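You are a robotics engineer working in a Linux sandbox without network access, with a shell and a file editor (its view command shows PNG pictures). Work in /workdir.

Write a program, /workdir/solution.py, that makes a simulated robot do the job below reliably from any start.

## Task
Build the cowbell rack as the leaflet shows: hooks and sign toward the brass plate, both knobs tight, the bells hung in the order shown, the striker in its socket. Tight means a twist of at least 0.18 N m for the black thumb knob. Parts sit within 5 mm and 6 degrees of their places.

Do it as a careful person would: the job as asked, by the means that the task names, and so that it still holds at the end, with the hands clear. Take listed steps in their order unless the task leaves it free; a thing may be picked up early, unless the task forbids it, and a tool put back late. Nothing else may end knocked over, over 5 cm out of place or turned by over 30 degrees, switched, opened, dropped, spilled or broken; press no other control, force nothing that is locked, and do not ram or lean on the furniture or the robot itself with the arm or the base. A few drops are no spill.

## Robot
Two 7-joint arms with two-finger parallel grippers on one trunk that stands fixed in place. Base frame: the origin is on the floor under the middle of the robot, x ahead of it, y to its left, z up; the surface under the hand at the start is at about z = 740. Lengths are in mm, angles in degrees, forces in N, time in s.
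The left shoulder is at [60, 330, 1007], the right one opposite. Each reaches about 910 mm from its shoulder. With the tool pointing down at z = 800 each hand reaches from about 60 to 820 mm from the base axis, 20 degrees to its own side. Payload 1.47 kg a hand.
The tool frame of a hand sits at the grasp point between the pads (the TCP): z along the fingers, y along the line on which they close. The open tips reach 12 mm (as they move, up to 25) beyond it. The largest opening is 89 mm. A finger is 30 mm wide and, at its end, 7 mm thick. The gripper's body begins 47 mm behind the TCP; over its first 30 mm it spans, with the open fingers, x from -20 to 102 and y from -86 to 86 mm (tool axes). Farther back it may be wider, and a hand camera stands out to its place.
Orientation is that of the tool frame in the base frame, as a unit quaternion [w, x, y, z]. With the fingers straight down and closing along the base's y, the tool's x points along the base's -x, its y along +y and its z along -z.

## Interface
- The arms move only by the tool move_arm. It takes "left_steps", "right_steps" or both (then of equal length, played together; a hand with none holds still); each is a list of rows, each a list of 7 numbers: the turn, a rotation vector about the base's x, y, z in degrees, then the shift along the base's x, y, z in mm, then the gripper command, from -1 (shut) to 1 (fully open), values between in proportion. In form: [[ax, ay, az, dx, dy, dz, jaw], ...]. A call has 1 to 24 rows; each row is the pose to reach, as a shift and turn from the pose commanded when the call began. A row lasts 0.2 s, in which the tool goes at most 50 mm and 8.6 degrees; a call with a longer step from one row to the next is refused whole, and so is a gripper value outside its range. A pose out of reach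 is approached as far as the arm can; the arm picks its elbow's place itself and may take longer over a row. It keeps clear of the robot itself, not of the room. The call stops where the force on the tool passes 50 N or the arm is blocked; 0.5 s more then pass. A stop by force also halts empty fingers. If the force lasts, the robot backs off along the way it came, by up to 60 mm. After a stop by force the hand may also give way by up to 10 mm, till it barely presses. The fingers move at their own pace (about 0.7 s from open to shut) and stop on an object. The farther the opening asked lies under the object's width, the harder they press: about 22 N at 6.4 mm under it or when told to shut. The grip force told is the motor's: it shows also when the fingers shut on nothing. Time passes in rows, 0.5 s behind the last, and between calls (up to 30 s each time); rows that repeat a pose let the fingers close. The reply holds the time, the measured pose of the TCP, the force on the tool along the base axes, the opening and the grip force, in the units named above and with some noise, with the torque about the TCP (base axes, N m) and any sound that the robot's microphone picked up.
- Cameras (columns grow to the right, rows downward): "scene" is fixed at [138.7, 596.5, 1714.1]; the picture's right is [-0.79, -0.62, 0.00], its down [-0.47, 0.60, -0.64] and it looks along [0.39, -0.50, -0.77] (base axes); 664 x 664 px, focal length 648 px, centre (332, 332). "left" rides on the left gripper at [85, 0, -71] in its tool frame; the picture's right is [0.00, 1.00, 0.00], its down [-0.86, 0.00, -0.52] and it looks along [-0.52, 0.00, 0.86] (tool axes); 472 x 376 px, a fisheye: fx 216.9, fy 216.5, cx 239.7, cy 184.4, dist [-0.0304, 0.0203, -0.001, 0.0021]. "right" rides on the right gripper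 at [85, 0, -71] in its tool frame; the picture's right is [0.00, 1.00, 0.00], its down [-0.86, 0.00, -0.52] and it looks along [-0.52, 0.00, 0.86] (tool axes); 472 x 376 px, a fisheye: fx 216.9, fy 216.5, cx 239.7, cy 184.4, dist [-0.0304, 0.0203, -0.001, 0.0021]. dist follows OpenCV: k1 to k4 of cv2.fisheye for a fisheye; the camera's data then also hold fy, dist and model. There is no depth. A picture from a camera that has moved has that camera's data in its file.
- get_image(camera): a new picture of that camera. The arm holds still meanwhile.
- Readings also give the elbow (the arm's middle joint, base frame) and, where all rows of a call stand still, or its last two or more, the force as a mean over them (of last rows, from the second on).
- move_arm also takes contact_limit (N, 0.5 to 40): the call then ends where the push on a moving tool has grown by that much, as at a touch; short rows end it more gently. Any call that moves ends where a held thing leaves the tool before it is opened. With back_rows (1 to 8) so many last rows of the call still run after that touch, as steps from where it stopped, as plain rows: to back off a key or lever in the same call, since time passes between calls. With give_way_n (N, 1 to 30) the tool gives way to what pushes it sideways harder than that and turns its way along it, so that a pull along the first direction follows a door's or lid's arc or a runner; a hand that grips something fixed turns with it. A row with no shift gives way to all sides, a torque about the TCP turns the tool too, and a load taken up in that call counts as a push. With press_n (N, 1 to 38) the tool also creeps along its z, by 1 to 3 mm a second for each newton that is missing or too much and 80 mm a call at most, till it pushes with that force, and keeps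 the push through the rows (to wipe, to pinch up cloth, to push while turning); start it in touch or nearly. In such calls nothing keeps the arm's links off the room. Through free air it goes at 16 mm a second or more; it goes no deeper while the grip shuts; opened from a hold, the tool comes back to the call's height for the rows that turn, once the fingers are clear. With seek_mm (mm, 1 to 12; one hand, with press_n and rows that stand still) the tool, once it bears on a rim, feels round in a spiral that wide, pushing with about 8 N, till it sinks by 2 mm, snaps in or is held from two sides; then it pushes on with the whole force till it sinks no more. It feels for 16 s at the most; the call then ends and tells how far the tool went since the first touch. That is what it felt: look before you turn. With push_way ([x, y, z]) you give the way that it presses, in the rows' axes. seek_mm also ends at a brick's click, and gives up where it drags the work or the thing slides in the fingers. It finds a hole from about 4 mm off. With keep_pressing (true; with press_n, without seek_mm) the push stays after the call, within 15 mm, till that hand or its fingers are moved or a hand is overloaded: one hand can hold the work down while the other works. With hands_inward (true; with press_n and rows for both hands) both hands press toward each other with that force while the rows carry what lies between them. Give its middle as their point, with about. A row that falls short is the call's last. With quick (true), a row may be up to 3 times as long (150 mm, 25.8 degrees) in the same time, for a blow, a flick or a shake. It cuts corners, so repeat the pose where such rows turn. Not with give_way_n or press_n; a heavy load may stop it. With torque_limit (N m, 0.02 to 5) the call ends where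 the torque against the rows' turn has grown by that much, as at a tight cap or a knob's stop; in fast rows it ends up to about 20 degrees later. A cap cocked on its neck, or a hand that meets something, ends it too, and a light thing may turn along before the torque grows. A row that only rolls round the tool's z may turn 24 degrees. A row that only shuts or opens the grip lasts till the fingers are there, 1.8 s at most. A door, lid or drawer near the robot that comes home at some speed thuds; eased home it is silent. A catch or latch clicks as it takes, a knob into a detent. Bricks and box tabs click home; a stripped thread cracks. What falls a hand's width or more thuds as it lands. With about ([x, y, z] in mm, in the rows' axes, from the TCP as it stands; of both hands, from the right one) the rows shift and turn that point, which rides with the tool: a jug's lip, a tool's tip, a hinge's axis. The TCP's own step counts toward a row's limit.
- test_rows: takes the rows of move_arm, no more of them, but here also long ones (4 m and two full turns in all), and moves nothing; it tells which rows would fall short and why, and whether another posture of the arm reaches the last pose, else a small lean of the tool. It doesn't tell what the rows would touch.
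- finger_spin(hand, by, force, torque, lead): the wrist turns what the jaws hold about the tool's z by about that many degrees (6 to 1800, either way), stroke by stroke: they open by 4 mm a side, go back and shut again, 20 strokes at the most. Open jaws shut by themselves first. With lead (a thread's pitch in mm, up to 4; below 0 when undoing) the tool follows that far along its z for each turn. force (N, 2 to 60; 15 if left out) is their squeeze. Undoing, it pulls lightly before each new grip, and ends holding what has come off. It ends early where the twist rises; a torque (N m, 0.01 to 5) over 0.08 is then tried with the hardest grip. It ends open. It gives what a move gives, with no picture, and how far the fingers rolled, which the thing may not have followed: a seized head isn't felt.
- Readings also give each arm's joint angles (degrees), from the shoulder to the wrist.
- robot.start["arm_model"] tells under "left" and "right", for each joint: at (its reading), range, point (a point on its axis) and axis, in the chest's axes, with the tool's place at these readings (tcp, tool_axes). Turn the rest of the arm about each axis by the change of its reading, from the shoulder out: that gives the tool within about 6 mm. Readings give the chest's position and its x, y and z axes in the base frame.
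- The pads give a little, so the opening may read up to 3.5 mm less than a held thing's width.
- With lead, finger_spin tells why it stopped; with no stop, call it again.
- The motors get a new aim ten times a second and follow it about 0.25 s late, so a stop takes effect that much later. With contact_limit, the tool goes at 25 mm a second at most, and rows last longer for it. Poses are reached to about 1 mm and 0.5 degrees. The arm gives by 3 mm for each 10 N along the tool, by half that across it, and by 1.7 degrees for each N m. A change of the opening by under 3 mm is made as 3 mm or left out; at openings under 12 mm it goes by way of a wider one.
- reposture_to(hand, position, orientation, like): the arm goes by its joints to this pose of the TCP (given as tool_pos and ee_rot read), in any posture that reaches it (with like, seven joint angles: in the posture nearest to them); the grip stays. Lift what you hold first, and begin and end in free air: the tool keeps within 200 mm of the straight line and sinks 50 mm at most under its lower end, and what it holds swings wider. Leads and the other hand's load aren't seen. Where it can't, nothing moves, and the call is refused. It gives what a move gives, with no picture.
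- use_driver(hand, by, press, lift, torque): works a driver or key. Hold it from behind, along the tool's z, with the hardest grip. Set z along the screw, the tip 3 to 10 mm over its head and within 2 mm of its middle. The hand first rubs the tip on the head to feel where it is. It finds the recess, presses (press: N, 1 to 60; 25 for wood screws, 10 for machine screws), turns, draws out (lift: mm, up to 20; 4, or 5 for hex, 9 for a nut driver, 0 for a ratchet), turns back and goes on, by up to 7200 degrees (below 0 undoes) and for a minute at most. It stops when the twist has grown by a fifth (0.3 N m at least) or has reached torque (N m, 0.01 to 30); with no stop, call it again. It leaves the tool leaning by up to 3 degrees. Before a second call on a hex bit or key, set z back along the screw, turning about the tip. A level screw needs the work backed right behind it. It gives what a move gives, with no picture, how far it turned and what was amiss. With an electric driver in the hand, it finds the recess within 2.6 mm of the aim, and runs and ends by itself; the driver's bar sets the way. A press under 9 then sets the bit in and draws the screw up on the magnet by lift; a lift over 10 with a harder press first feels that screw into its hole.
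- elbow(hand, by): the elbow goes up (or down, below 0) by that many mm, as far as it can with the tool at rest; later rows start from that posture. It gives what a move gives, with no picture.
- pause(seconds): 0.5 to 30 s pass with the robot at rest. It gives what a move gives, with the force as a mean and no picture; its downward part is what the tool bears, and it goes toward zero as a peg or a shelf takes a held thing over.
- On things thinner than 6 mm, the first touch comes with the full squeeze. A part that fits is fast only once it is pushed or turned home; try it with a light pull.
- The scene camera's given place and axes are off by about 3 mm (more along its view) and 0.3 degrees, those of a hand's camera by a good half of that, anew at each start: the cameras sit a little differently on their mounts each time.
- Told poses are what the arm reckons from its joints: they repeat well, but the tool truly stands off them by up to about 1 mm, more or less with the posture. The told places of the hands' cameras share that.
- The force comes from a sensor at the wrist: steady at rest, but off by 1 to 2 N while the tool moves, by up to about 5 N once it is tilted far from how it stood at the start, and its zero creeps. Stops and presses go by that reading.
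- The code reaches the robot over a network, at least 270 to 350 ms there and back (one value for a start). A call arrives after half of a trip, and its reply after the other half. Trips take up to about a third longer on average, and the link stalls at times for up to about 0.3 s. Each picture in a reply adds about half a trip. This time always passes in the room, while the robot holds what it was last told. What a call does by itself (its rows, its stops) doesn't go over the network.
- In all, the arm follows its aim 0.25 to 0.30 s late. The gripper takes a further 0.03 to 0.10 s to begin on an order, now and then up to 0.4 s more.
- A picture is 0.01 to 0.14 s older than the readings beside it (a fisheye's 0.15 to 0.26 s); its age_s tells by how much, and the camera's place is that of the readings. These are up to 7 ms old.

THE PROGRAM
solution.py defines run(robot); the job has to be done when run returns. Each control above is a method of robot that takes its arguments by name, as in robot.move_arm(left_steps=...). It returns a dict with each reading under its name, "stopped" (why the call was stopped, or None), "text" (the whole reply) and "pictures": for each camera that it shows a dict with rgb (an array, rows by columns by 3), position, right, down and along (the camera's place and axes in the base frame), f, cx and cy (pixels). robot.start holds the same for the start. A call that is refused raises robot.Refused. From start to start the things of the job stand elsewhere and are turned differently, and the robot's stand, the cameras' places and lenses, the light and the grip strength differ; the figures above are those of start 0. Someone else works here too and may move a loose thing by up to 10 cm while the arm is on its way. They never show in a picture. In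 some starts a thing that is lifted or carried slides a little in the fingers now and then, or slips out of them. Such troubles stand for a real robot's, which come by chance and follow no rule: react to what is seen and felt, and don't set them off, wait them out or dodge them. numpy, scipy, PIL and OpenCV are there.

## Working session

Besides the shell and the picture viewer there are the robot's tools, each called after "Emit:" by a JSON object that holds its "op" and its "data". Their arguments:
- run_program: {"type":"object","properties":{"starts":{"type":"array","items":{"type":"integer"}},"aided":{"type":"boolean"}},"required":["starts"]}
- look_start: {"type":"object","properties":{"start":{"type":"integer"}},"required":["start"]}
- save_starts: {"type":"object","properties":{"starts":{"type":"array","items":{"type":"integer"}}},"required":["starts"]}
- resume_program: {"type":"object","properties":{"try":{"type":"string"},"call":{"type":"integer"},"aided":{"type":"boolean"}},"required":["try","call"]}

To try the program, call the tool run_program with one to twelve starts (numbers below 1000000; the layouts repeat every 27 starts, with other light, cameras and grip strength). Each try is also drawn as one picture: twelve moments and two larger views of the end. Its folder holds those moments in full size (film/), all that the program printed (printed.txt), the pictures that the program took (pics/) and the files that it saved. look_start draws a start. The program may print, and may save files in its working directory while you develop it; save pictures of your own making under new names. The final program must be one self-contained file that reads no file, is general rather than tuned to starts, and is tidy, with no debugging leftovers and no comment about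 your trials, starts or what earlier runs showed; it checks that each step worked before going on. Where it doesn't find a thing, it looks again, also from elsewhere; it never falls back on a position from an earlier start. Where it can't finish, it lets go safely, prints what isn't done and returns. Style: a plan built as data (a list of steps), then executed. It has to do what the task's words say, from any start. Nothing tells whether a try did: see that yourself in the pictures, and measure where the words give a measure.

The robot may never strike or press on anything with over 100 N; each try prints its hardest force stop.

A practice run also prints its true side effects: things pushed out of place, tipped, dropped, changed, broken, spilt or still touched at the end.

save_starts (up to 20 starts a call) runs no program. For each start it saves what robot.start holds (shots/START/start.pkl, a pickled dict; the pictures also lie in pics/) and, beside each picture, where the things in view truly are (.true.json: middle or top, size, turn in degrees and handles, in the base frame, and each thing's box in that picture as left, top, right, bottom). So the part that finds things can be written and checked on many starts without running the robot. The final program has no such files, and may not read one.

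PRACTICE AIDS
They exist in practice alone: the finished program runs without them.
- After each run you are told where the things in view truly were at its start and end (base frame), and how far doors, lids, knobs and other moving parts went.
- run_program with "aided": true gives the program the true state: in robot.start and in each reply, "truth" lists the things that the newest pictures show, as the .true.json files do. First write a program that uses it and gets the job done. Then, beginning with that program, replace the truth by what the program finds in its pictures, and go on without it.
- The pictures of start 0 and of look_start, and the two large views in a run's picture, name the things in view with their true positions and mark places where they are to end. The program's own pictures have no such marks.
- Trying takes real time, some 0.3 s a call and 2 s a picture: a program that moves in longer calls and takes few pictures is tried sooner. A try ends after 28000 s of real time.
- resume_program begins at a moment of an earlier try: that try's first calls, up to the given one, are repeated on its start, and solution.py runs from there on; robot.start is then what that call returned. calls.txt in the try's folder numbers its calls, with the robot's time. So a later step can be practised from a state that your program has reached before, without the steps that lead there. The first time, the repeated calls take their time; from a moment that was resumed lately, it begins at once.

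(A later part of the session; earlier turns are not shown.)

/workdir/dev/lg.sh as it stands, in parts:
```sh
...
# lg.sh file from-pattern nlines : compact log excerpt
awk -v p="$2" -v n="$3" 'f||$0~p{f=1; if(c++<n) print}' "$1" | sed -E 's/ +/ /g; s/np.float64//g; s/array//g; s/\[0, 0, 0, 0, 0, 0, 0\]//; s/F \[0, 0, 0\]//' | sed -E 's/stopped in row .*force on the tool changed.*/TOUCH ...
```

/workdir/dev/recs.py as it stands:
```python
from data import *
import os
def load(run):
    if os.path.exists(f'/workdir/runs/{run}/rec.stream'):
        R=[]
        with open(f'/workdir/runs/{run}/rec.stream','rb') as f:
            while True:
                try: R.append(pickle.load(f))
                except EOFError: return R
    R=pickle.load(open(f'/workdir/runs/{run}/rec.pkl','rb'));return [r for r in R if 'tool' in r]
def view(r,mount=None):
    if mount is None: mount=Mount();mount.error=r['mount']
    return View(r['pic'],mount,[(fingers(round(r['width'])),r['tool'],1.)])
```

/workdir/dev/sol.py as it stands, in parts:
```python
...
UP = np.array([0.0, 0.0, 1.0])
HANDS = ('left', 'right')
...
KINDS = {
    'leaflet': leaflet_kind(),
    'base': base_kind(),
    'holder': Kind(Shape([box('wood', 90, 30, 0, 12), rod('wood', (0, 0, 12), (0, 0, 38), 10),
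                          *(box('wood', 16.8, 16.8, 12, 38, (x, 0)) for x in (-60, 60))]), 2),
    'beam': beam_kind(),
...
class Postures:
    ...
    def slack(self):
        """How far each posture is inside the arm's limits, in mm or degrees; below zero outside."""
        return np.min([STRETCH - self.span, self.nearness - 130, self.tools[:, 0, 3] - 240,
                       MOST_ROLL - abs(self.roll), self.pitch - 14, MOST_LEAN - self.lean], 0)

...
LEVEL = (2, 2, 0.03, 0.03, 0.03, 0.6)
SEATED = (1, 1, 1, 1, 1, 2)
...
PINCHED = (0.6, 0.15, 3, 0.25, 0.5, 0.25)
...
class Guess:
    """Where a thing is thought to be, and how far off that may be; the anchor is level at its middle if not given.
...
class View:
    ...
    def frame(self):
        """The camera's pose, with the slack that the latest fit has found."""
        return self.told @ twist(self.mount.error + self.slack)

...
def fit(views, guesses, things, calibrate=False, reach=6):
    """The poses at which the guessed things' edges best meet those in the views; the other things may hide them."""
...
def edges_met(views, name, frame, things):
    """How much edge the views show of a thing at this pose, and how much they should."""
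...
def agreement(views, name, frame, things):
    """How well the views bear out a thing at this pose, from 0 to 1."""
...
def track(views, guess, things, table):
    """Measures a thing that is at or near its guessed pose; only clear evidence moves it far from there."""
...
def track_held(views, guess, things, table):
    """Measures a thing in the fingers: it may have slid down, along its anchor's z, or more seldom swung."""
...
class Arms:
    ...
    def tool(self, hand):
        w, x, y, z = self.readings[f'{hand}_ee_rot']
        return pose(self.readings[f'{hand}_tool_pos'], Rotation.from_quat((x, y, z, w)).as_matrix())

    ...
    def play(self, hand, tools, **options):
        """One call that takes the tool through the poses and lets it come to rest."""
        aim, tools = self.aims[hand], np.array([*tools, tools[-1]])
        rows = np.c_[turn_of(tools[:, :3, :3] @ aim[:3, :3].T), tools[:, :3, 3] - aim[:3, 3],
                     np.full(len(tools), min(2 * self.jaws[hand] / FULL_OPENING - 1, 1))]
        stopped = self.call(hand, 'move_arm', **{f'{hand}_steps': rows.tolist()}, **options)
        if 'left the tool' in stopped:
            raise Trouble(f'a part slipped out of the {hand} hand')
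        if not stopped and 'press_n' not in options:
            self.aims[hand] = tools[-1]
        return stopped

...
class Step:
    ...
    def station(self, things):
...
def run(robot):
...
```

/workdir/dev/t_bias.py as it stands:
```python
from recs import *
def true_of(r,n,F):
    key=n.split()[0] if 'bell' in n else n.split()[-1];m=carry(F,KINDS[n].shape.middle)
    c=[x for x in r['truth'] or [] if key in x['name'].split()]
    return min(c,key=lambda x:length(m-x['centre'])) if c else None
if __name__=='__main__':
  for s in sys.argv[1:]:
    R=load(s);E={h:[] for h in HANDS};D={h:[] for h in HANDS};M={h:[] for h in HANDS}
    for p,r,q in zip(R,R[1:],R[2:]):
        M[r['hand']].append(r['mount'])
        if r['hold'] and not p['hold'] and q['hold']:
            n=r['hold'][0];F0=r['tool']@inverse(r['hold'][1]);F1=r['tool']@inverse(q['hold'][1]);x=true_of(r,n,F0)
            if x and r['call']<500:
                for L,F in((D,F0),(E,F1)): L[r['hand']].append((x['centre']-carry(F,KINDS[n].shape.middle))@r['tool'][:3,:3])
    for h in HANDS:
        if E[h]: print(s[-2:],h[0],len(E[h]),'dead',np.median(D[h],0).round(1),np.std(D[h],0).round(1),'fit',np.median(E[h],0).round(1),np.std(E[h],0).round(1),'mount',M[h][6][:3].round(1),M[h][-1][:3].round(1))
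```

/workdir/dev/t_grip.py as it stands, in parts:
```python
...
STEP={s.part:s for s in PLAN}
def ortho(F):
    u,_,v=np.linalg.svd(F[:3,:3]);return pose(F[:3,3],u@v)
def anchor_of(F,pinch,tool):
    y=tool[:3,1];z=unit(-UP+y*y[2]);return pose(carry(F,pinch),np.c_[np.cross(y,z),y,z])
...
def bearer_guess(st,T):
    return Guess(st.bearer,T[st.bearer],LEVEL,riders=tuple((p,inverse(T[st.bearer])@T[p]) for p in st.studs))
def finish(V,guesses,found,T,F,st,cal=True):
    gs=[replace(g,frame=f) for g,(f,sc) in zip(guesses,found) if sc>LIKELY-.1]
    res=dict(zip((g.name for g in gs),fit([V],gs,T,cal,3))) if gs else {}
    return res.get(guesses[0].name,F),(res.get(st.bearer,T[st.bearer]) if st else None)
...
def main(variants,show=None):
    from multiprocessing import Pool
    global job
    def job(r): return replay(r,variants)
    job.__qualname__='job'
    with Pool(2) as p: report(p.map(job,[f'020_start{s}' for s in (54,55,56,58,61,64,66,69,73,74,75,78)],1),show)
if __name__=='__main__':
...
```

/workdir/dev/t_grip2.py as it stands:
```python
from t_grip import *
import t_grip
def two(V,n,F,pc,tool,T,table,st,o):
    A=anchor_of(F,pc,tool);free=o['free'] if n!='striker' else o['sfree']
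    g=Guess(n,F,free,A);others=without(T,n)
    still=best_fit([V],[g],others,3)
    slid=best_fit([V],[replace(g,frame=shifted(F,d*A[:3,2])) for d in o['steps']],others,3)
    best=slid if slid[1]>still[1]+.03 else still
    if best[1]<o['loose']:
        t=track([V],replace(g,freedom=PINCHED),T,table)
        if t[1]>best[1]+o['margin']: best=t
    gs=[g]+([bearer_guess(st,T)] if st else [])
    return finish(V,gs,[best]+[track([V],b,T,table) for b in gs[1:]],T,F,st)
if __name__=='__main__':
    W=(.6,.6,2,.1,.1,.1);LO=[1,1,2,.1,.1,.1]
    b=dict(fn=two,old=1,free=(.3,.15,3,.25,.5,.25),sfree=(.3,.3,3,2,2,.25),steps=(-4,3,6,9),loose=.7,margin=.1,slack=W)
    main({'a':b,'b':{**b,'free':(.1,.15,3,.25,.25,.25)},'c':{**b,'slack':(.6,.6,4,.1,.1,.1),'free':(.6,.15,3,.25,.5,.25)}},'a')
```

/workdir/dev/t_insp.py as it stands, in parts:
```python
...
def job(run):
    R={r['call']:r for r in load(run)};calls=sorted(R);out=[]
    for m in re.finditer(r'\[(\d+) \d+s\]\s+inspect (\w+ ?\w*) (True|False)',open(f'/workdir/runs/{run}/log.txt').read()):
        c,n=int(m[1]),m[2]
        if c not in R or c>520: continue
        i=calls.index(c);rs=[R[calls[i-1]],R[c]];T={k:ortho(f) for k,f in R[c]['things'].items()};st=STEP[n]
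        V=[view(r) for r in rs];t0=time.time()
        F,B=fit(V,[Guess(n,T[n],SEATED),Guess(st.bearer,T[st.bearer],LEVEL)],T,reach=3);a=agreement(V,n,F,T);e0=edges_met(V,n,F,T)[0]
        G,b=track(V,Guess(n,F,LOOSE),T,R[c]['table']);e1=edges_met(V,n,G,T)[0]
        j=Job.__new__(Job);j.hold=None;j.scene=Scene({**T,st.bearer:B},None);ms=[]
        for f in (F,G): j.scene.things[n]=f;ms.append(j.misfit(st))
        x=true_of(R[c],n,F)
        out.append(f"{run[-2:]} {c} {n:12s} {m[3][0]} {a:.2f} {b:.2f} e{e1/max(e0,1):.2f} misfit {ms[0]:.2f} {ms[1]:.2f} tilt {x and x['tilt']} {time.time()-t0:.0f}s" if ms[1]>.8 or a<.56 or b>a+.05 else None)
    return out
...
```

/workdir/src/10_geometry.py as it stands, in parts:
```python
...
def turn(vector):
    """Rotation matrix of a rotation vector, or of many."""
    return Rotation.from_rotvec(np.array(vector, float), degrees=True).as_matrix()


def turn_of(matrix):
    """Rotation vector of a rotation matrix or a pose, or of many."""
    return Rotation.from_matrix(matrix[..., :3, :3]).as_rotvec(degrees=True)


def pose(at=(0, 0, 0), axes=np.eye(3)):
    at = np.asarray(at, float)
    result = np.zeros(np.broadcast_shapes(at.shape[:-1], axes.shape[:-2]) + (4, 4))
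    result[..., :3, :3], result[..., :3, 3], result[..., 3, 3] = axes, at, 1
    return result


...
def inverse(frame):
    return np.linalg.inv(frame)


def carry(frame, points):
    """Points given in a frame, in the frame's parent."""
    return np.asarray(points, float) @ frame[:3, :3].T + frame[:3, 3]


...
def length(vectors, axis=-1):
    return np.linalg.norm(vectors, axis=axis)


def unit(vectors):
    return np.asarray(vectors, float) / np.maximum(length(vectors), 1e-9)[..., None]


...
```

View /tmp/v.png

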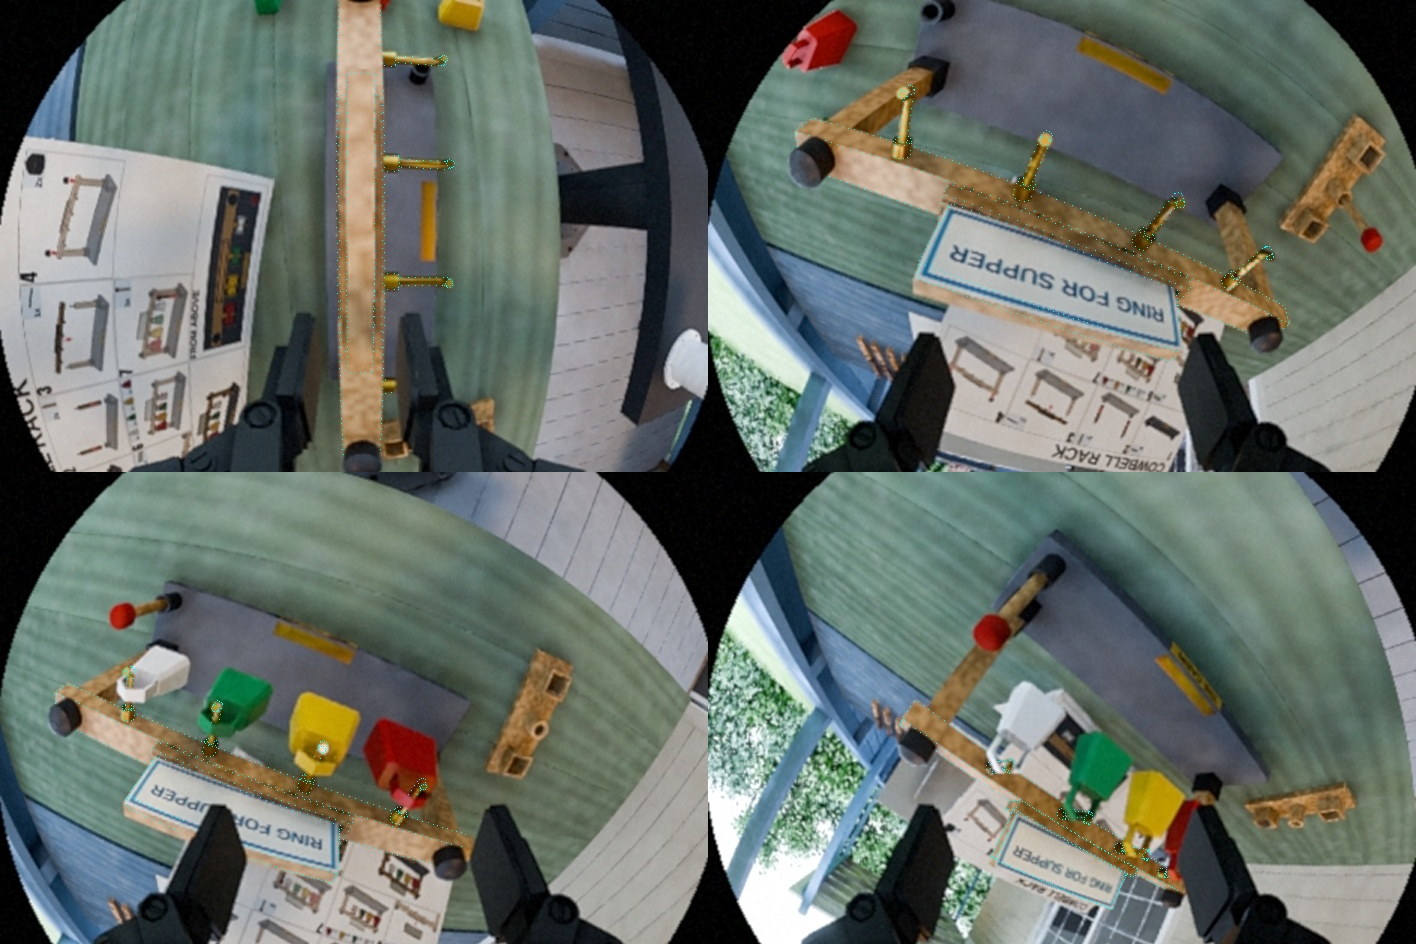

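```bash
cd /workdir && cat > dev/t_insp2.py <<'EOF'
from recs import *
from t_bias import true_of
from t_grip import ortho,STEP,bearer_guess
import re
def job(run):
    R={r['call']:r for r in load(run)};calls=sorted(R);out=[];txt=open(f'/workdir/runs/{run}/log.txt').read()
    for m in re.finditer(r'\[(\d+) \d+s\]\s+inspect (sign) (True|False)',txt):
        c,n=int(m[1]),m[2]
        if c not in R or c>560: continue
        i=calls.index(c);rs=[R[calls[i-1]],R[c]];T={k:ortho(f) for k,f in R[c]['things'].items()};st=STEP[n]
        V=[view(r) for r in rs];sc=[]
        for H in (np.eye(4),*(pose((2*s+1.6*s,0,4.5),turn((0,-3.7*s,0))) for s in (1,-1))):
            F,B=fit(V,[Guess(n,T[n]@H,SEATED),Guess(st.bearer,T[st.bearer],LEVEL)],T,reach=3);sc.append((round(agreement(V,n,F,T),2),int(edges_met(V,n,F,T)[0]),turn_of(inverse(B)@F)[1].round(1)))
        out.append(f"{run[-2:]} {c} {sc} tilt {true_of(R[c],n,F)['tilt']}".replace('np.float64',''))
    vis=[]
    for m in re.finditer(r'\[(\d+) \d+s\]\s+track (base|beam) 1 ([\d.]+)',txt):
        c,n=int(m[1]),m[2];r=R.get(c)
        if r and r['hold'] and r['hold'][0]!=n and c<520:
            T={k:ortho(f) for k,f in r['things'].items()};V=view(r);e=edges_met([V],n,T[n],T);vis.append((int(e[1]),float(m[3]),r['hold'][0][-4:],run[-2:],c))
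    return out,vis
from multiprocessing import Pool
with Pool(2) as p:
    L=p.map(job,[f'020_start{s}' for s in (54,55,56,58,61,64,66,69,73,74,75,78)],1);print('\n'.join(sum((l[0] for l in L),[])))
    v=sum((l[1] for l in L),[]);print(len(v),sorted(v)[:14]);print(sorted(v,key=lambda x:x[1])[:14])
EOF
cd dev && OMP_NUM_THREADS=1 OPENBLAS_NUM_THREADS=1 timeout 570 python t_insp2.py
```

```text
54 263 [((0.71), 208, (-0.1)), ((0.55), 129, (-4.1)), ((0.55), 128, (4.0))] tilt 0
54 416 [((0.65), 101, (-0.2)), ((0.53), 71, (-3.5)), ((0.55), 77, (3.5))] tilt 1
55 549 [((0.8), 214, (-0.2)), ((0.59), 137, (-4.6)), ((0.58), 128, (3.7))] tilt 0
56 225 [((0.78), 196, (-0.0)), ((0.58), 119, (-3.7)), ((0.54), 126, (4.8))] tilt 0
56 380 [((0.79), 112, (0.0)), ((0.39), 35, (-4.6)), ((0.62), 70, (2.8))] tilt 1
58 430 [((0.72), 151, (0.1)), ((0.59), 98, (-2.1)), ((0.56), 96, (4.1))] tilt 0
61 291 [((0.78), 177, (-0.1)), ((0.6), 105, (-3.2)), ((0.78), 173, (0.5))] tilt 0
61 436 [((0.41), 48, (-0.4)), ((0.43), 53, (-1.9)), ((0.41), 52, (1.8))] tilt 1
64 421 [((0.79), 166, (-0.3)), ((0.52), 87, (-4.5)), ((0.51), 86, (4.2))] tilt 0
64 556 [((0.8), 56, (-0.5)), ((0.74), 47, (-3.6)), ((0.58), 29, (3.5))] tilt 1
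66 358 [((0.72), 199, (-0.2)), ((0.49), 110, (-4.1)), ((0.53), 123, (3.6))] tilt 0
66 518 [((0.48), 105, (0.1)), ((0.4), 70, (-3.0)), ((0.35), 64, (4.1))] tilt 0
66 523 [((0.66), 191, (-0.1)), ((0.51), 129, (-2.9)), ((0.48), 127, (4.1))] tilt 0
69 267 [((0.64), 207, (-0.1)), ((0.51), 148, (-4.4)), ((0.49), 145, (4.2))] tilt 0
69 397 [((0.48), 101, (0.0)), ((0.36), 61, (-3.9)), ((0.36), 67, (3.4))] tilt 0
69 402 [((0.75), 220, (-0.0)), ((0.54), 128, (-4.2)), ((0.51), 118, (4.3))] tilt 0
73 397 [((0.71), 164, (0.1)), ((0.67), 146, (-2.5)), ((0.66), 142, (1.6))] tilt 0
74 236 [((0.8), 213, (-0.3)), ((0.61), 133, (-2.4)), ((0.53), 112, (4.8))] tilt 0
74 437 [((0.85), 58, (-0.1)), ((0.79), 49, (-3.4)), ((0.29), 7, (3.5))] tilt 0
75 507 [((0.82), 180, (-0.1)), ((0.52), 76, (-3.9)), ((0.51), 75, (3.5))] tilt 0
78 232 [((0.61), 131, (-0.2)), ((0.76), 195, (-3.9)), ((0.57), 120, (3.6))] tilt 4
78 375 [((0.69), 84, (-1.2)), ((0.79), 113, (-3.5)), ((0.61), 83, (2.7))] tilt 4
181 [(50, 0.05, 'beam', '55', 295), (50, 0.11, 'beam', '55', 395), (67, 0.82, 'beam', '55', 397), (74, 0.65, 'beam', '56', 109), (112, 0.68, 'beam', '73', 218), (113, 0.74, 'beam', '69', 159), (115, 0.64, 'beam', '78', 122), (115, 0.69, 'beam', '61', 129), (117, 0.61, 'beam', '78', 128), (118, 0.64, 'beam', '78', 130), (120, 0.65, 'beam', '73', 230), (121, 0.71, 'beam', '61', 142), (123, 0.7, 'beam', '61', 135), (124, 0.67, 'beam', '73', 224)]
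[(50, 0.05, 'beam', '55', 295), (50, 0.11, 'beam', '55', 395), (392, 0.54, 'iker', '66', 500), (226, 0.55, 'bell', '74', 392), (395, 0.56, 'iker', '66', 493), (401, 0.56, 'iker', '66', 502), (389, 0.58, 'iker', '66', 491), (220, 0.58, 'bell', '74', 366), (259, 0.59, 'iker', '56', 357), (258, 0.59, 'bell', '69', 305), (261, 0.6, 'iker', '61', 416), (421, 0.6, 'iker', '66', 474), (431, 0.6, 'iker', '66', 483), (117, 0.61, 'beam', '78', 128)]
```

```bash
cd /workdir && for s in 54 55 56 58 61 64 66 69 73 74 75 78; do echo "== $s"; awk '/STEP beam/{f=1} /STEP first knob/{f=0} f' runs/020_start$s/log.txt | grep -E "plan beam held|contact_limit': [36]|TROUBLE|hold beam.*base" | sed -E "s/ +/ /g; s/move_arm //; s/ [0-9]+s\]/]/; s/ mount.*//; s/'contact_limit': //; s/stopped in.*/TOUCH/; s/\[\(array.*//; s/pinch.* to /to /; s/ w [0-9.]+//; s/truth //g; s/ tilt 0//g" | awk '!/\{3\}/ || ($0 ~ /TOUCH/) || 1' | cut -c1-125 | head -14; done
```

```text
== 54
[139] plan beam held left to [675.5 15.9 936.3 -83.9 -10.4 -1. ] 
[141] hold beam | d[-0.6 -0.5 -1.3] yaw -84.0 base | d[-0.9 -0.5 0. ] yaw -84.0
[143] left {3} [675.9 15.9 980.5] F [-0.1, -0.4, -1.5] T [0.08, 0.0, 0.01] 
[144] left {3} [675.2 15.7 955.3] F [0.0, -0.3, -0.2] T [0.33, 0.03, -0.01] 
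[146] TROUBLE the beam does not go into its place 
[146] plan beam held left to [675.7 15.8 936.5 -83.7 -10.3 -0.9] 
[148] hold beam | d[-0. -0.6 -2.4] yaw -83.0 tilt 3 base | d[-1. -0.5 0. ] yaw -84.0
[150] hold beam | d[-0.2 -1.3 -2.2] yaw -83.0 base | d[-0.8 -0.8 0. ] yaw -84.0
[152] left {3} [675.6 16.9 979.6] F [0.1, -0.3, -1.6] T [0.07, 0.02, 0.0] 
[153] left {3} [675.8 16.9 954. ] F [-0.1, -0.3, -1.5] T [0.08, -0.02, -0.01] 
[154] left {6} [675.8 17. 938. ] F [0.0, -0.1, 0.1] T [0.05, -0.01, 0.02] TOUCH
== 55
[271] plan beam held right to [537. -33. 768.5 90. 0.1 -0. ] RELAY
[280] right {3} [537.5 -34.6 771.4] F [0.0, -0.2, -1.9] T [0.04, -0.01, -0.01] TOUCH
[290] plan beam held right to [699.2 -2.8 942.8 -89.7 30.1 0.2] 
[295] TROUBLE the base is not where it was 
[334] TROUBLE the base is not to be found 
[392] plan beam held right to [698.9 -2.8 942.8 -89.7 30.1 0.2] 
[395] hold beam | d[ 0.5 -0.3 -0.7] yaw -90.0 tilt 1 base | d[ 1.2 -0.4 0. ] yaw -90.0
[395] TROUBLE the beam has slid in the fingers 
[395] plan beam held right to [699. -13.7 961.8 -89.1 31.8 0.2] 
[397] hold beam | d[ 0.2 -0.2 -1. ] yaw -89.0 base | d[ 0.2 -0.1 0. ] yaw -90.0
[399] right {3} [ 700.8 -15.4 1005.7] F [0.0, 0.8, -2.0] T [-0.08, -0.01, -0.05] 
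[400] right {3} [700.9 -15.2 980.8] F [0.0, 0.8, -1.8] T [-0.09, -0.02, -0.04] 
[401] right {6} [700.9 -14.5 962.7] F [-0.6, 0.6, 3.7] T [-0.06, 0.08, -0.02] 
== 56
[104] plan beam held right to [681.2 -35.6 939.5 -81.5 19.9 2.9] 
[109] hold beam | d[-0.9 1.7 -0.6] yaw -81.0 base | d[-0.5 2.4 0. ] yaw -81.0
[111] right {3} [679.7 -35.1 982.9] F [0.5, -0.4, -1.2] T [0.04, 0.06, 0.02] 
[112] right {3} [680.8 -35.2 958.3] F [0.5, -0.2, -1.1] T [0.0, 0.07, 0.03] 
[113] right {6} [681. -34.8 939.9] F [0.0, -0.5, 0.6] T [0.0, 0.06, 0.01] TOUCH
== 58
[256] plan beam held right to [ 671.4 -164.9 937.6 101.2 -0.1 0.1] 
[258] hold beam | d[-0.5 -0.6 -0.9] yaw -79.0 base | d[ 0.6 -1.1 0. ] yaw -79.0
[260] right {3} [ 672.1 -165. 980.7] F [0.1, -0.5, -1.5] T [0.08, 0.0, 0.02] 
[261] right {3} [ 671.2 -165. 956.3] F [-0.1, -0.7, -1.2] T [0.11, 0.0, 0.01] 
[262] right {6} [ 672.3 -164.8 938.3] F [-0.2, -0.5, 0.1] T [0.02, -0.05, 0.01] TOUCH
== 61
[126] plan beam held right to [ 662.7 -123. 938.5 93.7 0.9 0.4] 
[129] hold beam | d[-0.1 0.4 -1. ] yaw -87.0 base | d[ 0.1 -1.7 0. ] yaw -86.0
[131] right {3} [ 663.2 -123. 981.8] F [-0.1, 0.4, -2.1] T [-0.06, -0.02, 0.01] 
[132] right {3} [ 663.3 -122.8 957.7] F [0.4, -0.2, 0.4] T [0.36, 0.07, -0.01] 
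[134] TROUBLE the beam does not go into its place 
[134] plan beam held right to [ 663. -123.2 937.7 93.5 1. 0.4] 
[135] hold beam | d[-0.6 0.3 0.2] yaw -87.0 tilt 2 base | d[ 0.5 -1.8 0. ] yaw -86.0
[137] right {3} [ 662.4 -122.1 983.5] F [0.0, 0.4, -2.2] T [-0.07, 0.0, 0.01] 
[138] right {3} [ 662.9 -122.4 965.5] F [-0.3, 0.3, -0.5] T [-0.02, -0.01, 0.01] TOUCH
[140] TROUBLE the beam does not go into its place 
[140] plan beam held right to [ 662.7 -122.4 938.9 93.6 -0.6 0.4] 
[142] hold beam | d[ 0.1 0.4 -0.7] yaw -86.0 tilt 1 base | d[ 0.4 -1.3 0. ] yaw -86.0
[144] right {3} [ 663.2 -122.4 982.3] F [-0.1, 0.3, -2.5] T [-0.05, 0.0, 0.01] 
[145] right {3} [ 663.1 -121.9 957.1] F [0.4, 0.3, -2.4] T [-0.06, 0.05, 0.02] 
== 64
[237] plan beam held right to [696.5 -83.1 937.2 96.8 9.9 1.3] 
[239] hold beam | d[-1. 1.9 -1.2] yaw -83.0 base | d[-1.4 0.9 0. ] yaw -83.0
[241] right {3} [697.6 -81.9 981. ] F [-0.1, 0.0, -1.2] T [-0.02, -0.01, 0.0] 
[242] right {3} [697.1 -81.8 955.9] F [0.0, -0.2, -1.1] T [0.0, 0.01, 0.0] 
[243] right {6} [697.6 -81.4 938.2] F [-0.2, -0.2, 0.6] T [0.01, 0.03, -0.01] TOUCH
== 66
[139] plan beam held right to [666.4 6.3 939.2 78.8 9.3 -2.1] 
[140] TROUBLE a part slipped out of the right hand 
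[155] plan beam held right to [666.4 5.9 938.9 78.7 9.3 -2.1] 
[158] hold beam | d[-0. 0.8 -0.7] yaw -101.0 base | d[0.2 0. 0. ] yaw -101.0
[160] right {3} [667. 6.4 982. ] F [-0.1, -0.1, -1.9] T [0.0, -0.02, 0.01] 
[161] right {3} [667.3 6.5 957.5] F [-0.1, 0.0, 0.1] T [0.28, -0.04, 0.03] 
[163] TROUBLE the beam does not go into its place 
[163] plan beam held right to [666.9 6.3 937.6 78.7 9.9 -2. ] 
[165] hold beam | d[ 0.2 0.7 -0.2] yaw -101.0 tilt 2 base | d[ 0.6 -0.7 -0. ] yaw -101.0
[167] hold beam | d[ 0.1 1.2 -0.6] yaw -102.0 tilt 1 base | d[ 0.6 -0.5 -0. ] yaw -101.0
[169] right {3} [666.2 8.6 981.7] F [0.0, 0.2, -1.8] T [-0.04, 0.01, 0.01] 
[170] right {3} [666.1 8.1 965.4] F [0.0, 0.3, -0.2] T [-0.17, 0.02, -0.01] TOUCH
[172] TROUBLE the beam does not go into its place 
[172] plan beam held right to [666.6 7.7 937.5 78.7 8. -1.8] 
== 69
[136] plan beam held right to [547. -32.9 768.7 90.1 0.2 -0.1] RELAY
[141] right {3} [547.5 -32.9 769. ] F [0.1, -0.4, 0.1] T [0.02, 0.01, -0.01] TOUCH
[157] plan beam held left to [689.9 10. 938.7 -87.7 -20.1 -0.8] 
[159] hold beam | d[ 0.2 -2.5 -1.4] yaw -88.0 base | d[-0.4 -0.9 0. ] yaw -88.0
[161] left {3} [690.7 9.9 982.1] F [0.3, 0.9, -2.3] T [-0.16, 0.03, -0.02] 
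[162] left {3} [691.4 9.8 957.2] F [0.3, 0.9, -2.2] T [-0.15, 0.03, -0.01] 
[163] left {6} [691. 9.8 939.6] F [-0.1, 0.5, -0.5] T [-0.1, 0.05, 0.0] TOUCH
== 73
[215] plan beam held right to [ 685.3 -136. 938.2 101.8 0.1 -0.1] 
[218] hold beam | d[-1.4 1.8 0.1] yaw -78.0 base | d[-0. 1.1 0. ] yaw -78.0
[220] right {3} [ 684.6 -133.6 982.4] F [0.1, 0.5, -2.8] T [-0.05, 0.02, -0.01] 
[221] right {3} [ 685.1 -133.4 958.1] F [-0.3, 0.3, -0.3] T [0.33, 0.07, 0.02] 
[223] TROUBLE the beam does not go into its place 
[223] plan beam held right to [ 684.9 -133.5 938.7 101.8 0.5 0.4] 
[224] hold beam | d[-0.1 1.7 -1. ] yaw -78.0 tilt 2 base | d[0.1 0.6 0. ] yaw -78.0
[226] right {3} [ 684.5 -132.5 981.8] F [-0.1, 0.5, -2.7] T [-0.07, 0.0, 0.0] 
[227] right {3} [ 684.2 -133.2 958.2] F [-0.1, 0.7, -0.4] T [-0.44, -0.1, 0.03] 
[229] TROUBLE the beam does not go into its place 
[229] plan beam held right to [ 684.8 -132.9 938. 101.7 -0.8 0.3] 
[230] hold beam | d[-0.9 1.8 -0.5] yaw -78.0 tilt 2 base | d[0.1 1. 0. ] yaw -78.0
[232] hold beam | d[-0.8 2. -0.2] yaw -78.0 tilt 1 base | d[0.2 1.5 0. ] yaw -78.0
[234] right {3} [ 685.1 -133.9 980.7] F [-0.3, 0.5, -2.6] T [-0.06, -0.04, 0.0] 
== 74
[106] plan beam held left to [617.7 56.9 939.9 -88.8 0.5 -0. ] 
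[110] hold beam | d[ 0.4 -0.4 -0.5] yaw 91.0 base | d[ 0.4 -0.7 0. ] yaw 91.0
[112] left {3} [617.6 56.3 982.3] F [0.3, 0.0, -1.8] T [-0.01, 0.04, 0.01] 
[113] left {3} [617.8 55.9 958.2] F [0.2, -0.3, -1.8] T [0.03, 0.02, 0.01] 
[114] left {6} [618.2 55.4 938.5] F [-0.6, 0.1, 3.3] T [0.32, 0.08, 0.13] 
== 75
[352] plan beam held left to [467. 101.4 768.3 -90. 0.2 0.1] RELAY
[358] left {3} [467.7 100.8 768.3] F [0.0, -0.2, -1.0] T [-0.06, -0.04, 0.04] TOUCH
[374] plan beam held right to [ 597.2 -122.3 938.9 80.8 0.4 -0.3] 
[377] hold beam | d[ 0.1 -0.7 -2.1] yaw 81.0 tilt 1 base | d[ 0.4 -0.8 0. ] yaw 81.0
[379] right {3} [ 596.7 -122.8 981.6] F [-0.1, 0.1, -2.2] T [-0.02, -0.01, 0.0] {'stops so far': '1, the hardest at 50 N'}
[380] right {3} [ 596.7 -123.4 956.6] F [0.3, 0.0, -1.6] T [-0.01, 0.06, 0.0] {'stops so far': '1, the hardest at 50 N'}
[381] right {6} [ 597.8 -123.2 939.3] F [-0.6, 0.3, -0.2] T [-0.02, -0.01, 0.02] TOUCH
== 78
[120] plan beam held left to [695.3 42.4 938.3 -94.1 -20.3 1.6] 
[122] hold beam | d[-0.6 -1.3 -2.5] yaw -95.0 base | d[-0.5 0.1 -0. ] yaw -94.0
[124] left {3} [695.9 41.6 981.1] F [-1.5, -0.3, -2.3] T [0.0, -0.21, 0.06] 
[125] left {3} [696.4 41.5 957.1] F [-1.6, -0.1, 0.2] T [-0.43, -0.15, 0.04] 
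[127] TROUBLE the beam does not go into its place 
[127] plan beam held left to [696. 41.6 937.2 -94.2 -20.5 1.7] 
[128] hold beam | d[-0.2 -1.6 -2.2] yaw -94.0 tilt 3 base | d[-0.3 0.2 -0. ] yaw -94.0
[130] hold beam | d[-0.8 -1.6 -2.6] yaw -94.0 base | d[-0.3 0.2 -0. ] yaw -94.0
[131] left {3} [695.7 40.5 981.9] F [-1.3, 0.1, -2.5] T [-0.07, -0.19, 0.04] 
[132] left {3} [695.7 40.9 957.7] F [-1.4, -0.2, -2.3] T [-0.01, -0.19, 0.04] 
[133] left {6} [696.1 40.9 940.7] F [-1.7, 0.1, -0.6] T [-0.02, -0.17, 0.04] TOUCH
```

```bash
cd /workdir && grep -E "^\[(3[5-9][0-9]|40[0-9]) " runs/020_start64/log.txt | sed -E "s/ +/ /g; s/ [0-9]+s\]/]/; s/ mount.*//" | cut -c1-420 | head -40; grep -h "straighten" runs/020_start*/log.txt | awk -F'[][]' '$2+0>30' | sed -E "s/ [0-9]+s\]/]/" | head -20; grep -h "TROUBLE" runs/020_start*/log.txt | sed -E 's/^\[[0-9]+ [0-9]+s\] TROUBLE //; s/\[.*//; s/(left|right) //; s/(first|second|red|green|yellow|white) //' | sort | uniq -c | sort -rn
```

```text
[351] track sign 1 0.90 [569. 249.2 746. ] [-88.4 19.5 -19.5] moved [ 1.2 -0.5 -0. ] [ 0. 0. -0.2] | truth d[0.5 0.2 0. ] yaw -25.0 tilt 90
[353] move_arm left {'contact_limit': 5} [554.5 283.3 768.6] F [0.5, 0.7, 0.2] T [-0.13, 0.09, 0.07] w 68.0 
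[356] track sign 1 0.89 [569.1 249.2 775.4] [-88.1 19.4 -19.3] moved [ 0.1 0. -0.2] [0.1 0.3 0.1] | truth d[-0.5 0.1 0.4] yaw -25.0 tilt 90
[356] hold sign | truth d[-0.5 0.1 0.4] yaw -25.0 tilt 90
[356] plan sign held left pinch (-30, 0, 25) from [554.5 283.3 798.4 -24.7 12.8 27. ] to [475.6 72.3 782.5 59.9 52.3 -30. ] RELAY
[359] track sign 1 0.78 [508.6 79. 839.2] [-23.2 -87.6 -24.1] moved [-0.3 -0.6 -0.3] [ 0.5 -0.4 -0. ] | truth d[ 0.1 0.4 -0.3] yaw -4.0 tilt 90
[359] hold sign | truth d[ 0.1 0.4 -0.3] yaw -4.0 tilt 90
[361] move_arm left {'contact_limit': 3} [476.1 73.1 783.2] F [0.2, -1.2, 0.8] T [0.04, 0.07, 0.08] w 50.0 stopped in row 10 (left hand): the force on the tool changed by as much as was asked; the commanded pose now lies on the row's line, as far along as t {'stopped in row 10 (left hand)': "the force on the tool changed by as much as was asked; the commanded pose now lies on the row's line, as far along as the tool 
[364] track sign 1 0.85 [508.7 79.7 810. ] [-23.6 -87.7 -23.6] moved [ 0.1 0.2 -0. ] [ 0. -0. -0.1] | truth d[-0.1 -0.2 0. ] yaw -120.0 tilt 90
[364] misfit sign 76.63 [-182.6 -165.7 -99.9] [ 41.2 -83. 41.2]
[364] plan sign right pinch (0, 0, 34) from [472.7 100.6 816.4 149.9 -25.1 -43.3] to [696.3 -87.5 969.7 97.1 39.7 4.9] 
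[373] TROUBLE the right arm fell short [(array([ 360.4, -227.7, 1001.1]), [-58.5, -94.1, 49.1, 145.6, 56.7, 94.9, -89.8], 30.0)] t: 1212.6 left_tool_pos: [330.2, 449.9, 1069.5] left_ee_rot: [0.001, 1.0, 0.002, 0.0] left_wrist_force: [0.1, 0.3, 0.0] left_torque: [-0.08, 0.04, 0.0] left_grip_width: 88.8 left_grasp_force: 0.1 left_joint angles: [52.3, -61.7, -41.9, 128.3, -37.0, 102.7, 20.0] left_elbow: [-59.1, 541.0, 1
[373] misfit sign 76.63 [-182.6 -165.7 -99.9] [ 41.2 -83. 41.2]
[373] plan sign right pinch (0, 0, 34) from [467. 103.8 821.9 -30.1 -25.1 -43.3] to [697. -92.9 976.2 -82.9 39.7 4.9] 
[374] move_arm right {} [ 360.3 -227.5 1000.9] F [0.6, -0.3, 0.6] T [0.07, 0.14, -0.04] w 30.0 stopped in row 2 (right hand): the arm was blocked (arm near the robot's body); the commanded pose is now the measured one {'stops so far': 1, 'stopped in row 2 (right hand)': "the arm was blocked (arm near the robot's body); the commanded pose is now the measured one"}
[374] TROUBLE the right arm was stopped on its way [(array([ 360.3, -227.5, 1000.9]), [-58.4, -94.1, 49.2, 145.6, 56.7, 94.8, -89.5], 30.0)] 
[374] misfit sign 76.63 [-182.6 -165.7 -99.9] [ 41.2 -83. 41.2]
[374] plan sign right pinch (30, 0, 34) from [473.7 100. 847.7 149.9 -20.1 -34.6] to [ 700.1 -118.5 968.5 97.1 49.6 6.1] 
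[375] move_arm right {} [ 360.4 -227.4 1000.9] F [0.6, -0.4, 0.8] T [0.09, 0.14, -0.03] w 30.0 stopped in row 2 (right hand): the arm was blocked (arm near the robot's body); the commanded pose is now the measured one {'stops so far': 2, 'stopped in row 2 (right hand)': "the arm was blocked (arm near the robot's body); the commanded pose is now the measured one"}
[375] TROUBLE the right arm was stopped on its way [(array([ 360.4, -227.4, 1000.9]), [-58.3, -94.0, 49.2, 145.6, 56.6, 94.7, -89.4], 30.0)] 
[375] misfit sign 76.63 [-182.6 -165.7 -99.9] [ 41.2 -83. 41.2]
[375] plan sign right pinch (-30, 0, 34) from [465.4 104.8 789.2 -30.1 -30.1 -51.9] to [693. -60.5 978. -82.9 29.7 3.7] 
[376] move_arm right {} [ 360.4 -227.5 1000.9] F [0.6, -0.4, 0.7] T [0.08, 0.14, -0.03] w 30.0 stopped in row 2 (right hand): the arm was blocked (arm near the robot's body); the commanded pose is now the measured one {'stops so far': 3, 'stopped in row 2 (right hand)': "the arm was blocked (arm near the robot's body); the commanded pose is now the measured one"}
[376] TROUBLE the right arm was stopped on its way [(array([ 360.4, -227.5, 1000.9]), [-58.3, -93.9, 49.2, 145.6, 56.6, 94.6, -89.4], 30.0)] 
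[376] misfit sign 76.63 [-182.6 -165.7 -99.9] [ 41.2 -83. 41.2]
[376] plan sign right pinch (0, 0, 34) from [472.7 100.6 816.4 149.9 -25.1 -43.3] to [696.3 -87.5 969.7 97.1 39.7 4.9] 
[377] move_arm right {} [ 360.4 -227.5 1000.9] F [0.6, -0.3, 0.7] T [0.07, 0.13, -0.03] w 30.0 stopped in row 2 (right hand): the arm was blocked (arm near the robot's body); the commanded pose is now the measured one {'stops so far': 4, 'stopped in row 2 (right hand)': "the arm was blocked (arm near the robot's body); the commanded pose is now the measured one"}
[377] TROUBLE the right arm was stopped on its way [(array([ 360.4, -227.5, 1000.9]), [-58.3, -93.9, 49.2, 145.6, 56.6, 94.6, -89.4], 30.0)] 
[377] misfit sign 76.63 [-182.6 -165.7 -99.9] [ 41.2 -83. 41.2]
[377] plan sign right pinch (-30, 0, 34) from [460.4 107.7 786.6 149.9 -25.1 -43.3] to [692.6 -57.9 983.9 97.1 39.7 4.9] 
[380] TROUBLE the right arm fell short [(array([ 360.4, -227.5, 1000.9]), [-58.3, -93.9, 49.2, 145.6, 56.6, 94.6, -89.4], 30.0)] t: 1231.7 left_tool_pos: [330.1, 449.9, 1069.6] left_ee_rot: [0.001, 1.0, 0.002, 0.0] left_wrist_force: [0.0, 0.8, -0.1] left_torque: [-0.15, 0.03, -0.01] left_grip_width: 88.8 left_grasp_force: 0.0 left_joint angles: [52.3, -61.7, -41.9, 128.3, -37.0, 102.7, 20.0] left_elbow: [-59.1, 541.0
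[383] STEP review
[391] track base 2 0.71 [674.5 -83.1 740. ] [ -0. -0. -83.3] moved [1.8 2.4 0. ] [-0. 0. -0.3] | truth d[-1.5 1.1 -0. ] yaw -83.0 tilt 0
[391] misfit first knob 0.69 [-169.7 1.8 16.9] [-0. 0.1 59.2]
[391] inspect first knob True 0.72 | truth d[-1.8 -0.4 1.2] yaw 88.0 tilt 0
[391] misfit second knob 0.37 [167.9 -1.3 17.1] [ -0.3 -0.3 -105.2]
[391] inspect second knob True 0.74 | truth d[-1.7 1. 0.7] yaw 1.0 tilt 0
[391] STEP sign
[391] misfit sign 76.73 [-182.4 -166.6 -99.9] [ 41.1 -83. 41.1]
[391] plan sign right pinch (0, 0, 34) from [467. 103.8 821.9 -30.1 -25.1 -43.3] to [698.3 -92.1 976.2 -82.8 39.6 5. ] 
[45]  straighten left [-147.4, 49.2, 144.3, 130.2, -26.2, 92.6, 6.0]
[335]  straighten right [-138.7, 54.1, 141.0, 129.5, -31.0, 96.4, 12.1]
[52]  straighten left [-147.6, 49.1, 144.4, 130.1, -26.2, 92.6, 6.2]
[73]  straighten right [-147.0, 49.1, 144.1, 130.0, -26.2, 92.8, 5.9]
[131]  straighten left [-147.7, 48.8, 144.4, 130.1, -25.9, 92.5, 5.8]
[453]  straighten right [-126.9, 62.2, 138.1, 128.1, -37.4, 103.3, 20.3]
[47]  straighten right [-147.6, 48.9, 144.2, 130.0, -25.8, 92.6, 5.7]
[91]  straighten left [-145.3, 50.2, 143.5, 130.0, -27.4, 93.5, 7.2]
[96]  straighten right [-147.5, 48.7, 144.3, 130.0, -26.0, 92.6, 5.7]
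[202]  straighten left [-137.6, 54.8, 140.6, 129.3, -31.5, 97.0, 12.9]
[417]  straighten right [-136.9, 54.9, 140.3, 129.1, -31.7, 97.3, 13.2]
[584]  straighten right [-147.8, 48.7, 144.6, 130.1, -25.9, 92.6, 5.7]
[603]  straighten left [124.5, 39.4, -158.3, 131.2, 13.6, 86.4, -39.3]
[49]  straighten left [-147.4, 49.1, 144.2, 130.1, -26.2, 92.6, 5.9]
[387]  straighten right [-137.2, 55.3, 140.5, 129.3, -31.8, 97.2, 13.0]
[606]  straighten right [-135.9, 55.9, 140.1, 129.2, -32.5, 97.9, 13.8]
[79]  straighten left [-147.1, 49.1, 144.1, 129.9, -26.3, 92.9, 6.2]
[51]  straighten left [-148.0, 48.8, 144.5, 130.2, -25.8, 92.3, 5.6]
[114]  straighten left [-130.2, 59.7, 138.6, 128.6, -35.6, 101.2, 17.8]
[159]  straighten right [125.5, 39.5, -158.9, 131.6, 13.3, 86.0, -38.8]
     12 the beam does not go into its place 
     11 no hand can bring the bell to its place 
     11 a part slipped out of the hand 
      8 the post does not go into its place 
      7 the bell does not go into its place 
      6 the bell is not where it was 
      4 the knob has slid in the fingers 
      4 the bell has slid in the fingers 
      4 the arm was stopped on its way 
      3 the striker does not go into its place 
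      3 the arm fell short 
      2 the striker is not where it was 
      2 the knob is not where it was 
      1 the sign has slid in the fingers 
      1 the hand finds no clear way 
      1 the bell is not to be found 
      1 the beam has slid in the fingers 
      1 the base is not where it was 
      1 the base is not to be found 
      1 no hand can bring the striker to its place 
```

```bash
cd /workdir && cat > dev/t_grip4.py <<'EOF'
from t_grip2 import *
def new(V,n,F,pc,tool,T,table,st,o):
    if n not in('beam','sign'): return F,st and T[st.bearer]
    g=Guess(n,F,o.get('free',PINCHED),anchor_of(F,pc,tool))
    gs=[g]+([bearer_guess(st,T)] if st else [])
    return finish(V,gs,[track_held([V],g,T,table)]+[track([V],b,T,table) for b in gs[1:]],T,F,st)
V={'a':dict(fn=new,old=1),'b':dict(fn=new,old=1,free=(.6,.15,3,.25,2,.25)),'c':dict(fn=new,old=1,free=(.6,.15,3,.6,2,.5)),'d':dict(fn=new,old=1,free=(2,.15,3,.25,2,.25))}
main(V)
res=pickle.load(open('/tmp/res.pkl','rb'))
for v in V:
    L=sum((r[v] for r in res),[])
    for k in('beam','sign'):
        A=np.array([l[5:] for l in L if k in l[2] and l[3] and not(l[0]=='55' and l[4]>4)]);print(v,k,len(A),A.mean(0).round(2),np.sqrt((A**2).mean(0)).round(2),abs(A).max(0).round(1))
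EOF
cd dev && OMP_NUM_THREADS=1 OPENBLAS_NUM_THREADS=1 timeout 570 python t_grip4.py | tail -8
```

```text
a beam 33 [ 1.01 -0.31 -0.81 -0.2 ] [1.29 0.57 1.22 0.58] [2.5 1.1 3.2 1.7]
a sign 13 [ 0.55 -0.7  -0.14  0.23] [0.85 0.81 1.28 0.62] [2.  1.3 3.7 1.9]
b beam 33 [ 1.   -0.3  -0.87 -0.07] [1.29 0.56 1.21 0.5 ] [2.4 1.1 2.6 0.9]
b sign 13 [ 0.68 -0.69 -0.34  0.02] [1.13 0.8  1.8  0.47] [3.3 1.3 5.9 0.8]
c beam 33 [ 1.05 -0.3  -0.81  0.02] [1.28 0.56 1.23 0.52] [2.4 1.1 2.5 0.9]
c sign 13 [ 0.67 -0.69 -0.36  0.11] [1.13 0.8  1.8  0.45] [3.3 1.3 5.9 0.8]
d beam 33 [ 0.95 -0.3  -0.97 -0.04] [1.3  0.57 1.24 0.52] [2.4 1.1 2.6 0.9]
d sign 13 [ 0.64 -0.69 -0.52 -0.  ] [1.03 0.81 1.55 0.46] [2.5 1.3 4.6 0.7]
```

```bash
cd /workdir && cat > dev/t_bias2.py <<'EOF'
from recs import *
from t_bias import true_of
from t_grip import ortho,STEP,bearer_guess,anchor_of
import collections
def job(run):
    R=[r for r in load(run) if r['call']<500];out=[]
    for i,r in enumerate(R[:-1]):
        pre=not r['hold'] and R[i+1]['hold']
        if not(pre or r['hold']): continue
        V=view(r);T={k:ortho(f) for k,f in r['things'].items()};tool=r['tool'];ax=unit(tool[:3,0]*(1,1,0));A=np.c_[ax,np.cross(ax,UP),UP]
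        def err(n,F):
            x=true_of(r,n,F);return (x['centre']-carry(F,KINDS[n].shape.middle))@A if x else np.full(3,np.nan)
        if pre:
            n=R[i+1]['hold'][0];F=track([V],Guess(n,T[n]),T,r['table'])[0];out.append(('pre',n.split()[-1],err(n,F),V.slack.copy()));continue
        n=r['hold'][0];st=STEP[n]
        if length(T[n][:3,3]-st.station(T).frame[:3,3])<95 and 'hold' in R[i-1] and R[i-1]['hold']:
            F,s=track([V],bearer_guess(st,T),T,r['table']);out.append(('bearer',n.split()[-1],err(st.bearer,F),V.slack.copy()))
        if not R[i-1]['hold']:
            out.append(('grab',n.split()[-1],err(n,T[n]),np.zeros(6)))
            pc=min((p.centre for p in KINDS[n].pinches),key=lambda c:length(carry(inverse(r['hold'][1]),c)-(0,0,14)))
            F,s=track_held([V],Guess(n,T[n],PINCHED,anchor_of(T[n],pc,tool)),T,r['table']);out.append(('held',n.split()[-1],err(n,F),V.slack.copy()))
    for h in HANDS: out.append(('mount','0',[r for r in R if r['hand']==h and r['call']>28][0]['mount'][:3],[r for r in R if r['hand']==h and r['call']>28][0]['mount']));out.append(('mount','1',np.zeros(3),[r for r in R if r['hand']==h][-1]['mount']))
    return out
from multiprocessing import Pool
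with Pool(2) as p: L=sum(p.map(job,[f'020_start{s}' for s in (54,55,56,58,61,64,66,69,73,74,75,78)],1),[])
D=collections.defaultdict(list)
for a,b,e,s in L:
    if length(np.array(e))<6: D[a,b].append(np.r_[e,s])
for k in sorted(D): A=np.array(D[k]);print(k,len(A),A[:,:3].mean(0).round(2),A[:,:3].std(0).round(2),'slack',A[:,3:].mean(0).round(2))
EOF
cd dev && OMP_NUM_THREADS=1 OPENBLAS_NUM_THREADS=1 timeout 570 python t_bias2.py; cat t_bias.py | head -12
```

```text
('bearer', 'beam') 40 [0.01 0.22 0.  ] [0.94 0.83 0.  ] slack [ 0.06  0.16 -0.1  -0.03  0.01  0.  ]
('bearer', 'bell') 46 [ 0.03 -0.16 -0.5 ] [0.86 0.9  0.02] slack [ 0.03 -0.1   0.1   0.   -0.01 -0.01]
('bearer', 'knob') 33 [ 0.22 -0.21 -0.43] [0.91 0.71 0.24] slack [-0.   -0.11  0.15  0.01  0.01  0.  ]
('bearer', 'post') 41 [-0.07  0.36  0.  ] [0.67 0.98 0.  ] slack [-0.02 -0.05 -0.09  0.01  0.    0.  ]
('bearer', 'sign') 12 [ 0.03  0.51 -0.5 ] [0.95 0.5  0.01] slack [-0.01 -0.09  0.3  -0.02 -0.   -0.  ]
('bearer', 'striker') 11 [-0.26  0.34 -0.  ] [0.47 0.46 0.01] slack [-0.04  0.    0.33 -0.02 -0.03 -0.  ]
('grab', 'beam') 22 [ 0.63  0.08 -0.07] [1.03 0.65 0.49] slack [0. 0. 0. 0. 0. 0.]
('grab', 'bell') 47 [ 0.2  -0.12  0.08] [0.98 0.5  0.55] slack [0. 0. 0. 0. 0. 0.]
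('grab', 'knob') 47 [ 0.49 -0.1  -0.15] [0.89 0.62 0.59] slack [0. 0. 0. 0. 0. 0.]
('grab', 'post') 30 [ 0.16 -0.21  0.1 ] [0.98 0.51 0.66] slack [0. 0. 0. 0. 0. 0.]
('grab', 'sign') 16 [ 0.55 -0.01 -0.14] [1.17 0.38 0.34] slack [0. 0. 0. 0. 0. 0.]
('grab', 'striker') 6 [ 0.73  0.09 -0.25] [0.52 0.3  0.35] slack [0. 0. 0. 0. 0. 0.]
('held', 'beam') 22 [ 0.67  0.06 -0.18] [0.95 0.64 0.59] slack [ 0.04 -0.02  0.05 -0.   -0.   -0.  ]
('held', 'bell') 47 [ 0.3  -0.12 -0.  ] [0.95 0.5  0.69] slack [-0.15  0.04  0.12  0.   -0.01  0.  ]
('held', 'knob') 47 [ 0.56 -0.1   0.14] [0.88 0.61 0.67] slack [-0.02  0.01  0.01 -0.   -0.    0.  ]
('held', 'post') 30 [ 0.26 -0.17  0.04] [0.95 0.51 0.54] slack [-0.08 -0.12 -0.04  0.02  0.    0.  ]
('held', 'sign') 16 [ 0.51 -0.02  0.03] [1.12 0.39 0.5 ] slack [-0.04 -0.05  0.16 -0.   -0.    0.  ]
('held', 'striker') 6 [ 0.87  0.11 -0.26] [0.49 0.31 0.73] slack [ 0.03 -0.16  0.05  0.01  0.01  0.  ]
('mount', '0') 23 [ 0.9   0.86 -1.08] [1.22 1.2  2.28] slack [ 0.9   0.86 -1.08  0.09 -0.14 -0.03]
('mount', '1') 24 [0. 0. 0.] [0. 0. 0.] slack [ 0.6   0.81 -1.2   0.07 -0.12 -0.04]
('pre', 'beam') 22 [ 0.45 -0.06 -0.51] [0.86 0.94 0.01] slack [ 0.   -0.09  0.24  0.    0.01  0.  ]
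('pre', 'bell') 48 [ 0.22 -0.28  0.22] [1.02 0.65 0.37] slack [-0.   -0.08  0.18  0.    0.01  0.  ]
('pre', 'knob') 47 [ 0.44 -0.    0.  ] [0.76 0.79 0.  ] slack [-0.    0.1  -0.18 -0.01  0.    0.  ]
('pre', 'post') 30 [ 0.18 -0.26 -0.43] [0.92 0.87 0.19] slack [-0.01  0.02 -0.02  0.    0.01  0.  ]
('pre', 'sign') 17 [ 0.39 -0.   -0.  ] [1.19 0.66 0.  ] slack [-0.01  0.02  0.05 -0.    0.    0.  ]
('pre', 'striker') 6 [0.93 0.23 0.01] [0.49 0.58 0.  ] slack [-0.    0.09 -0.24 -0.01 -0.   -0.  ]
from recs import *
def true_of(r,n,F):
    key=n.split()[0] if 'bell' in n else n.split()[-1];m=carry(F,KINDS[n].shape.middle)
    c=[x for x in r['truth'] or [] if key in x['name'].split()]
    return min(c,key=lambda x:length(m-x['centre'])) if c else None
if __name__=='__main__':
  for s in sys.argv[1:]:
    R=load(s);E={h:[] for h in HANDS};D={h:[] for h in HANDS};M={h:[] for h in HANDS}
    for p,r,q in zip(R,R[1:],R[2:]):
        M[r['hand']].append(r['mount'])
        if r['hold'] and not p['hold'] and q['hold']:
            n=r['hold'][0];F0=r['tool']@inverse(r['hold'][1]);F1=r['tool']@inverse(q['hold'][1]);x=true_of(r,n,F0)
```

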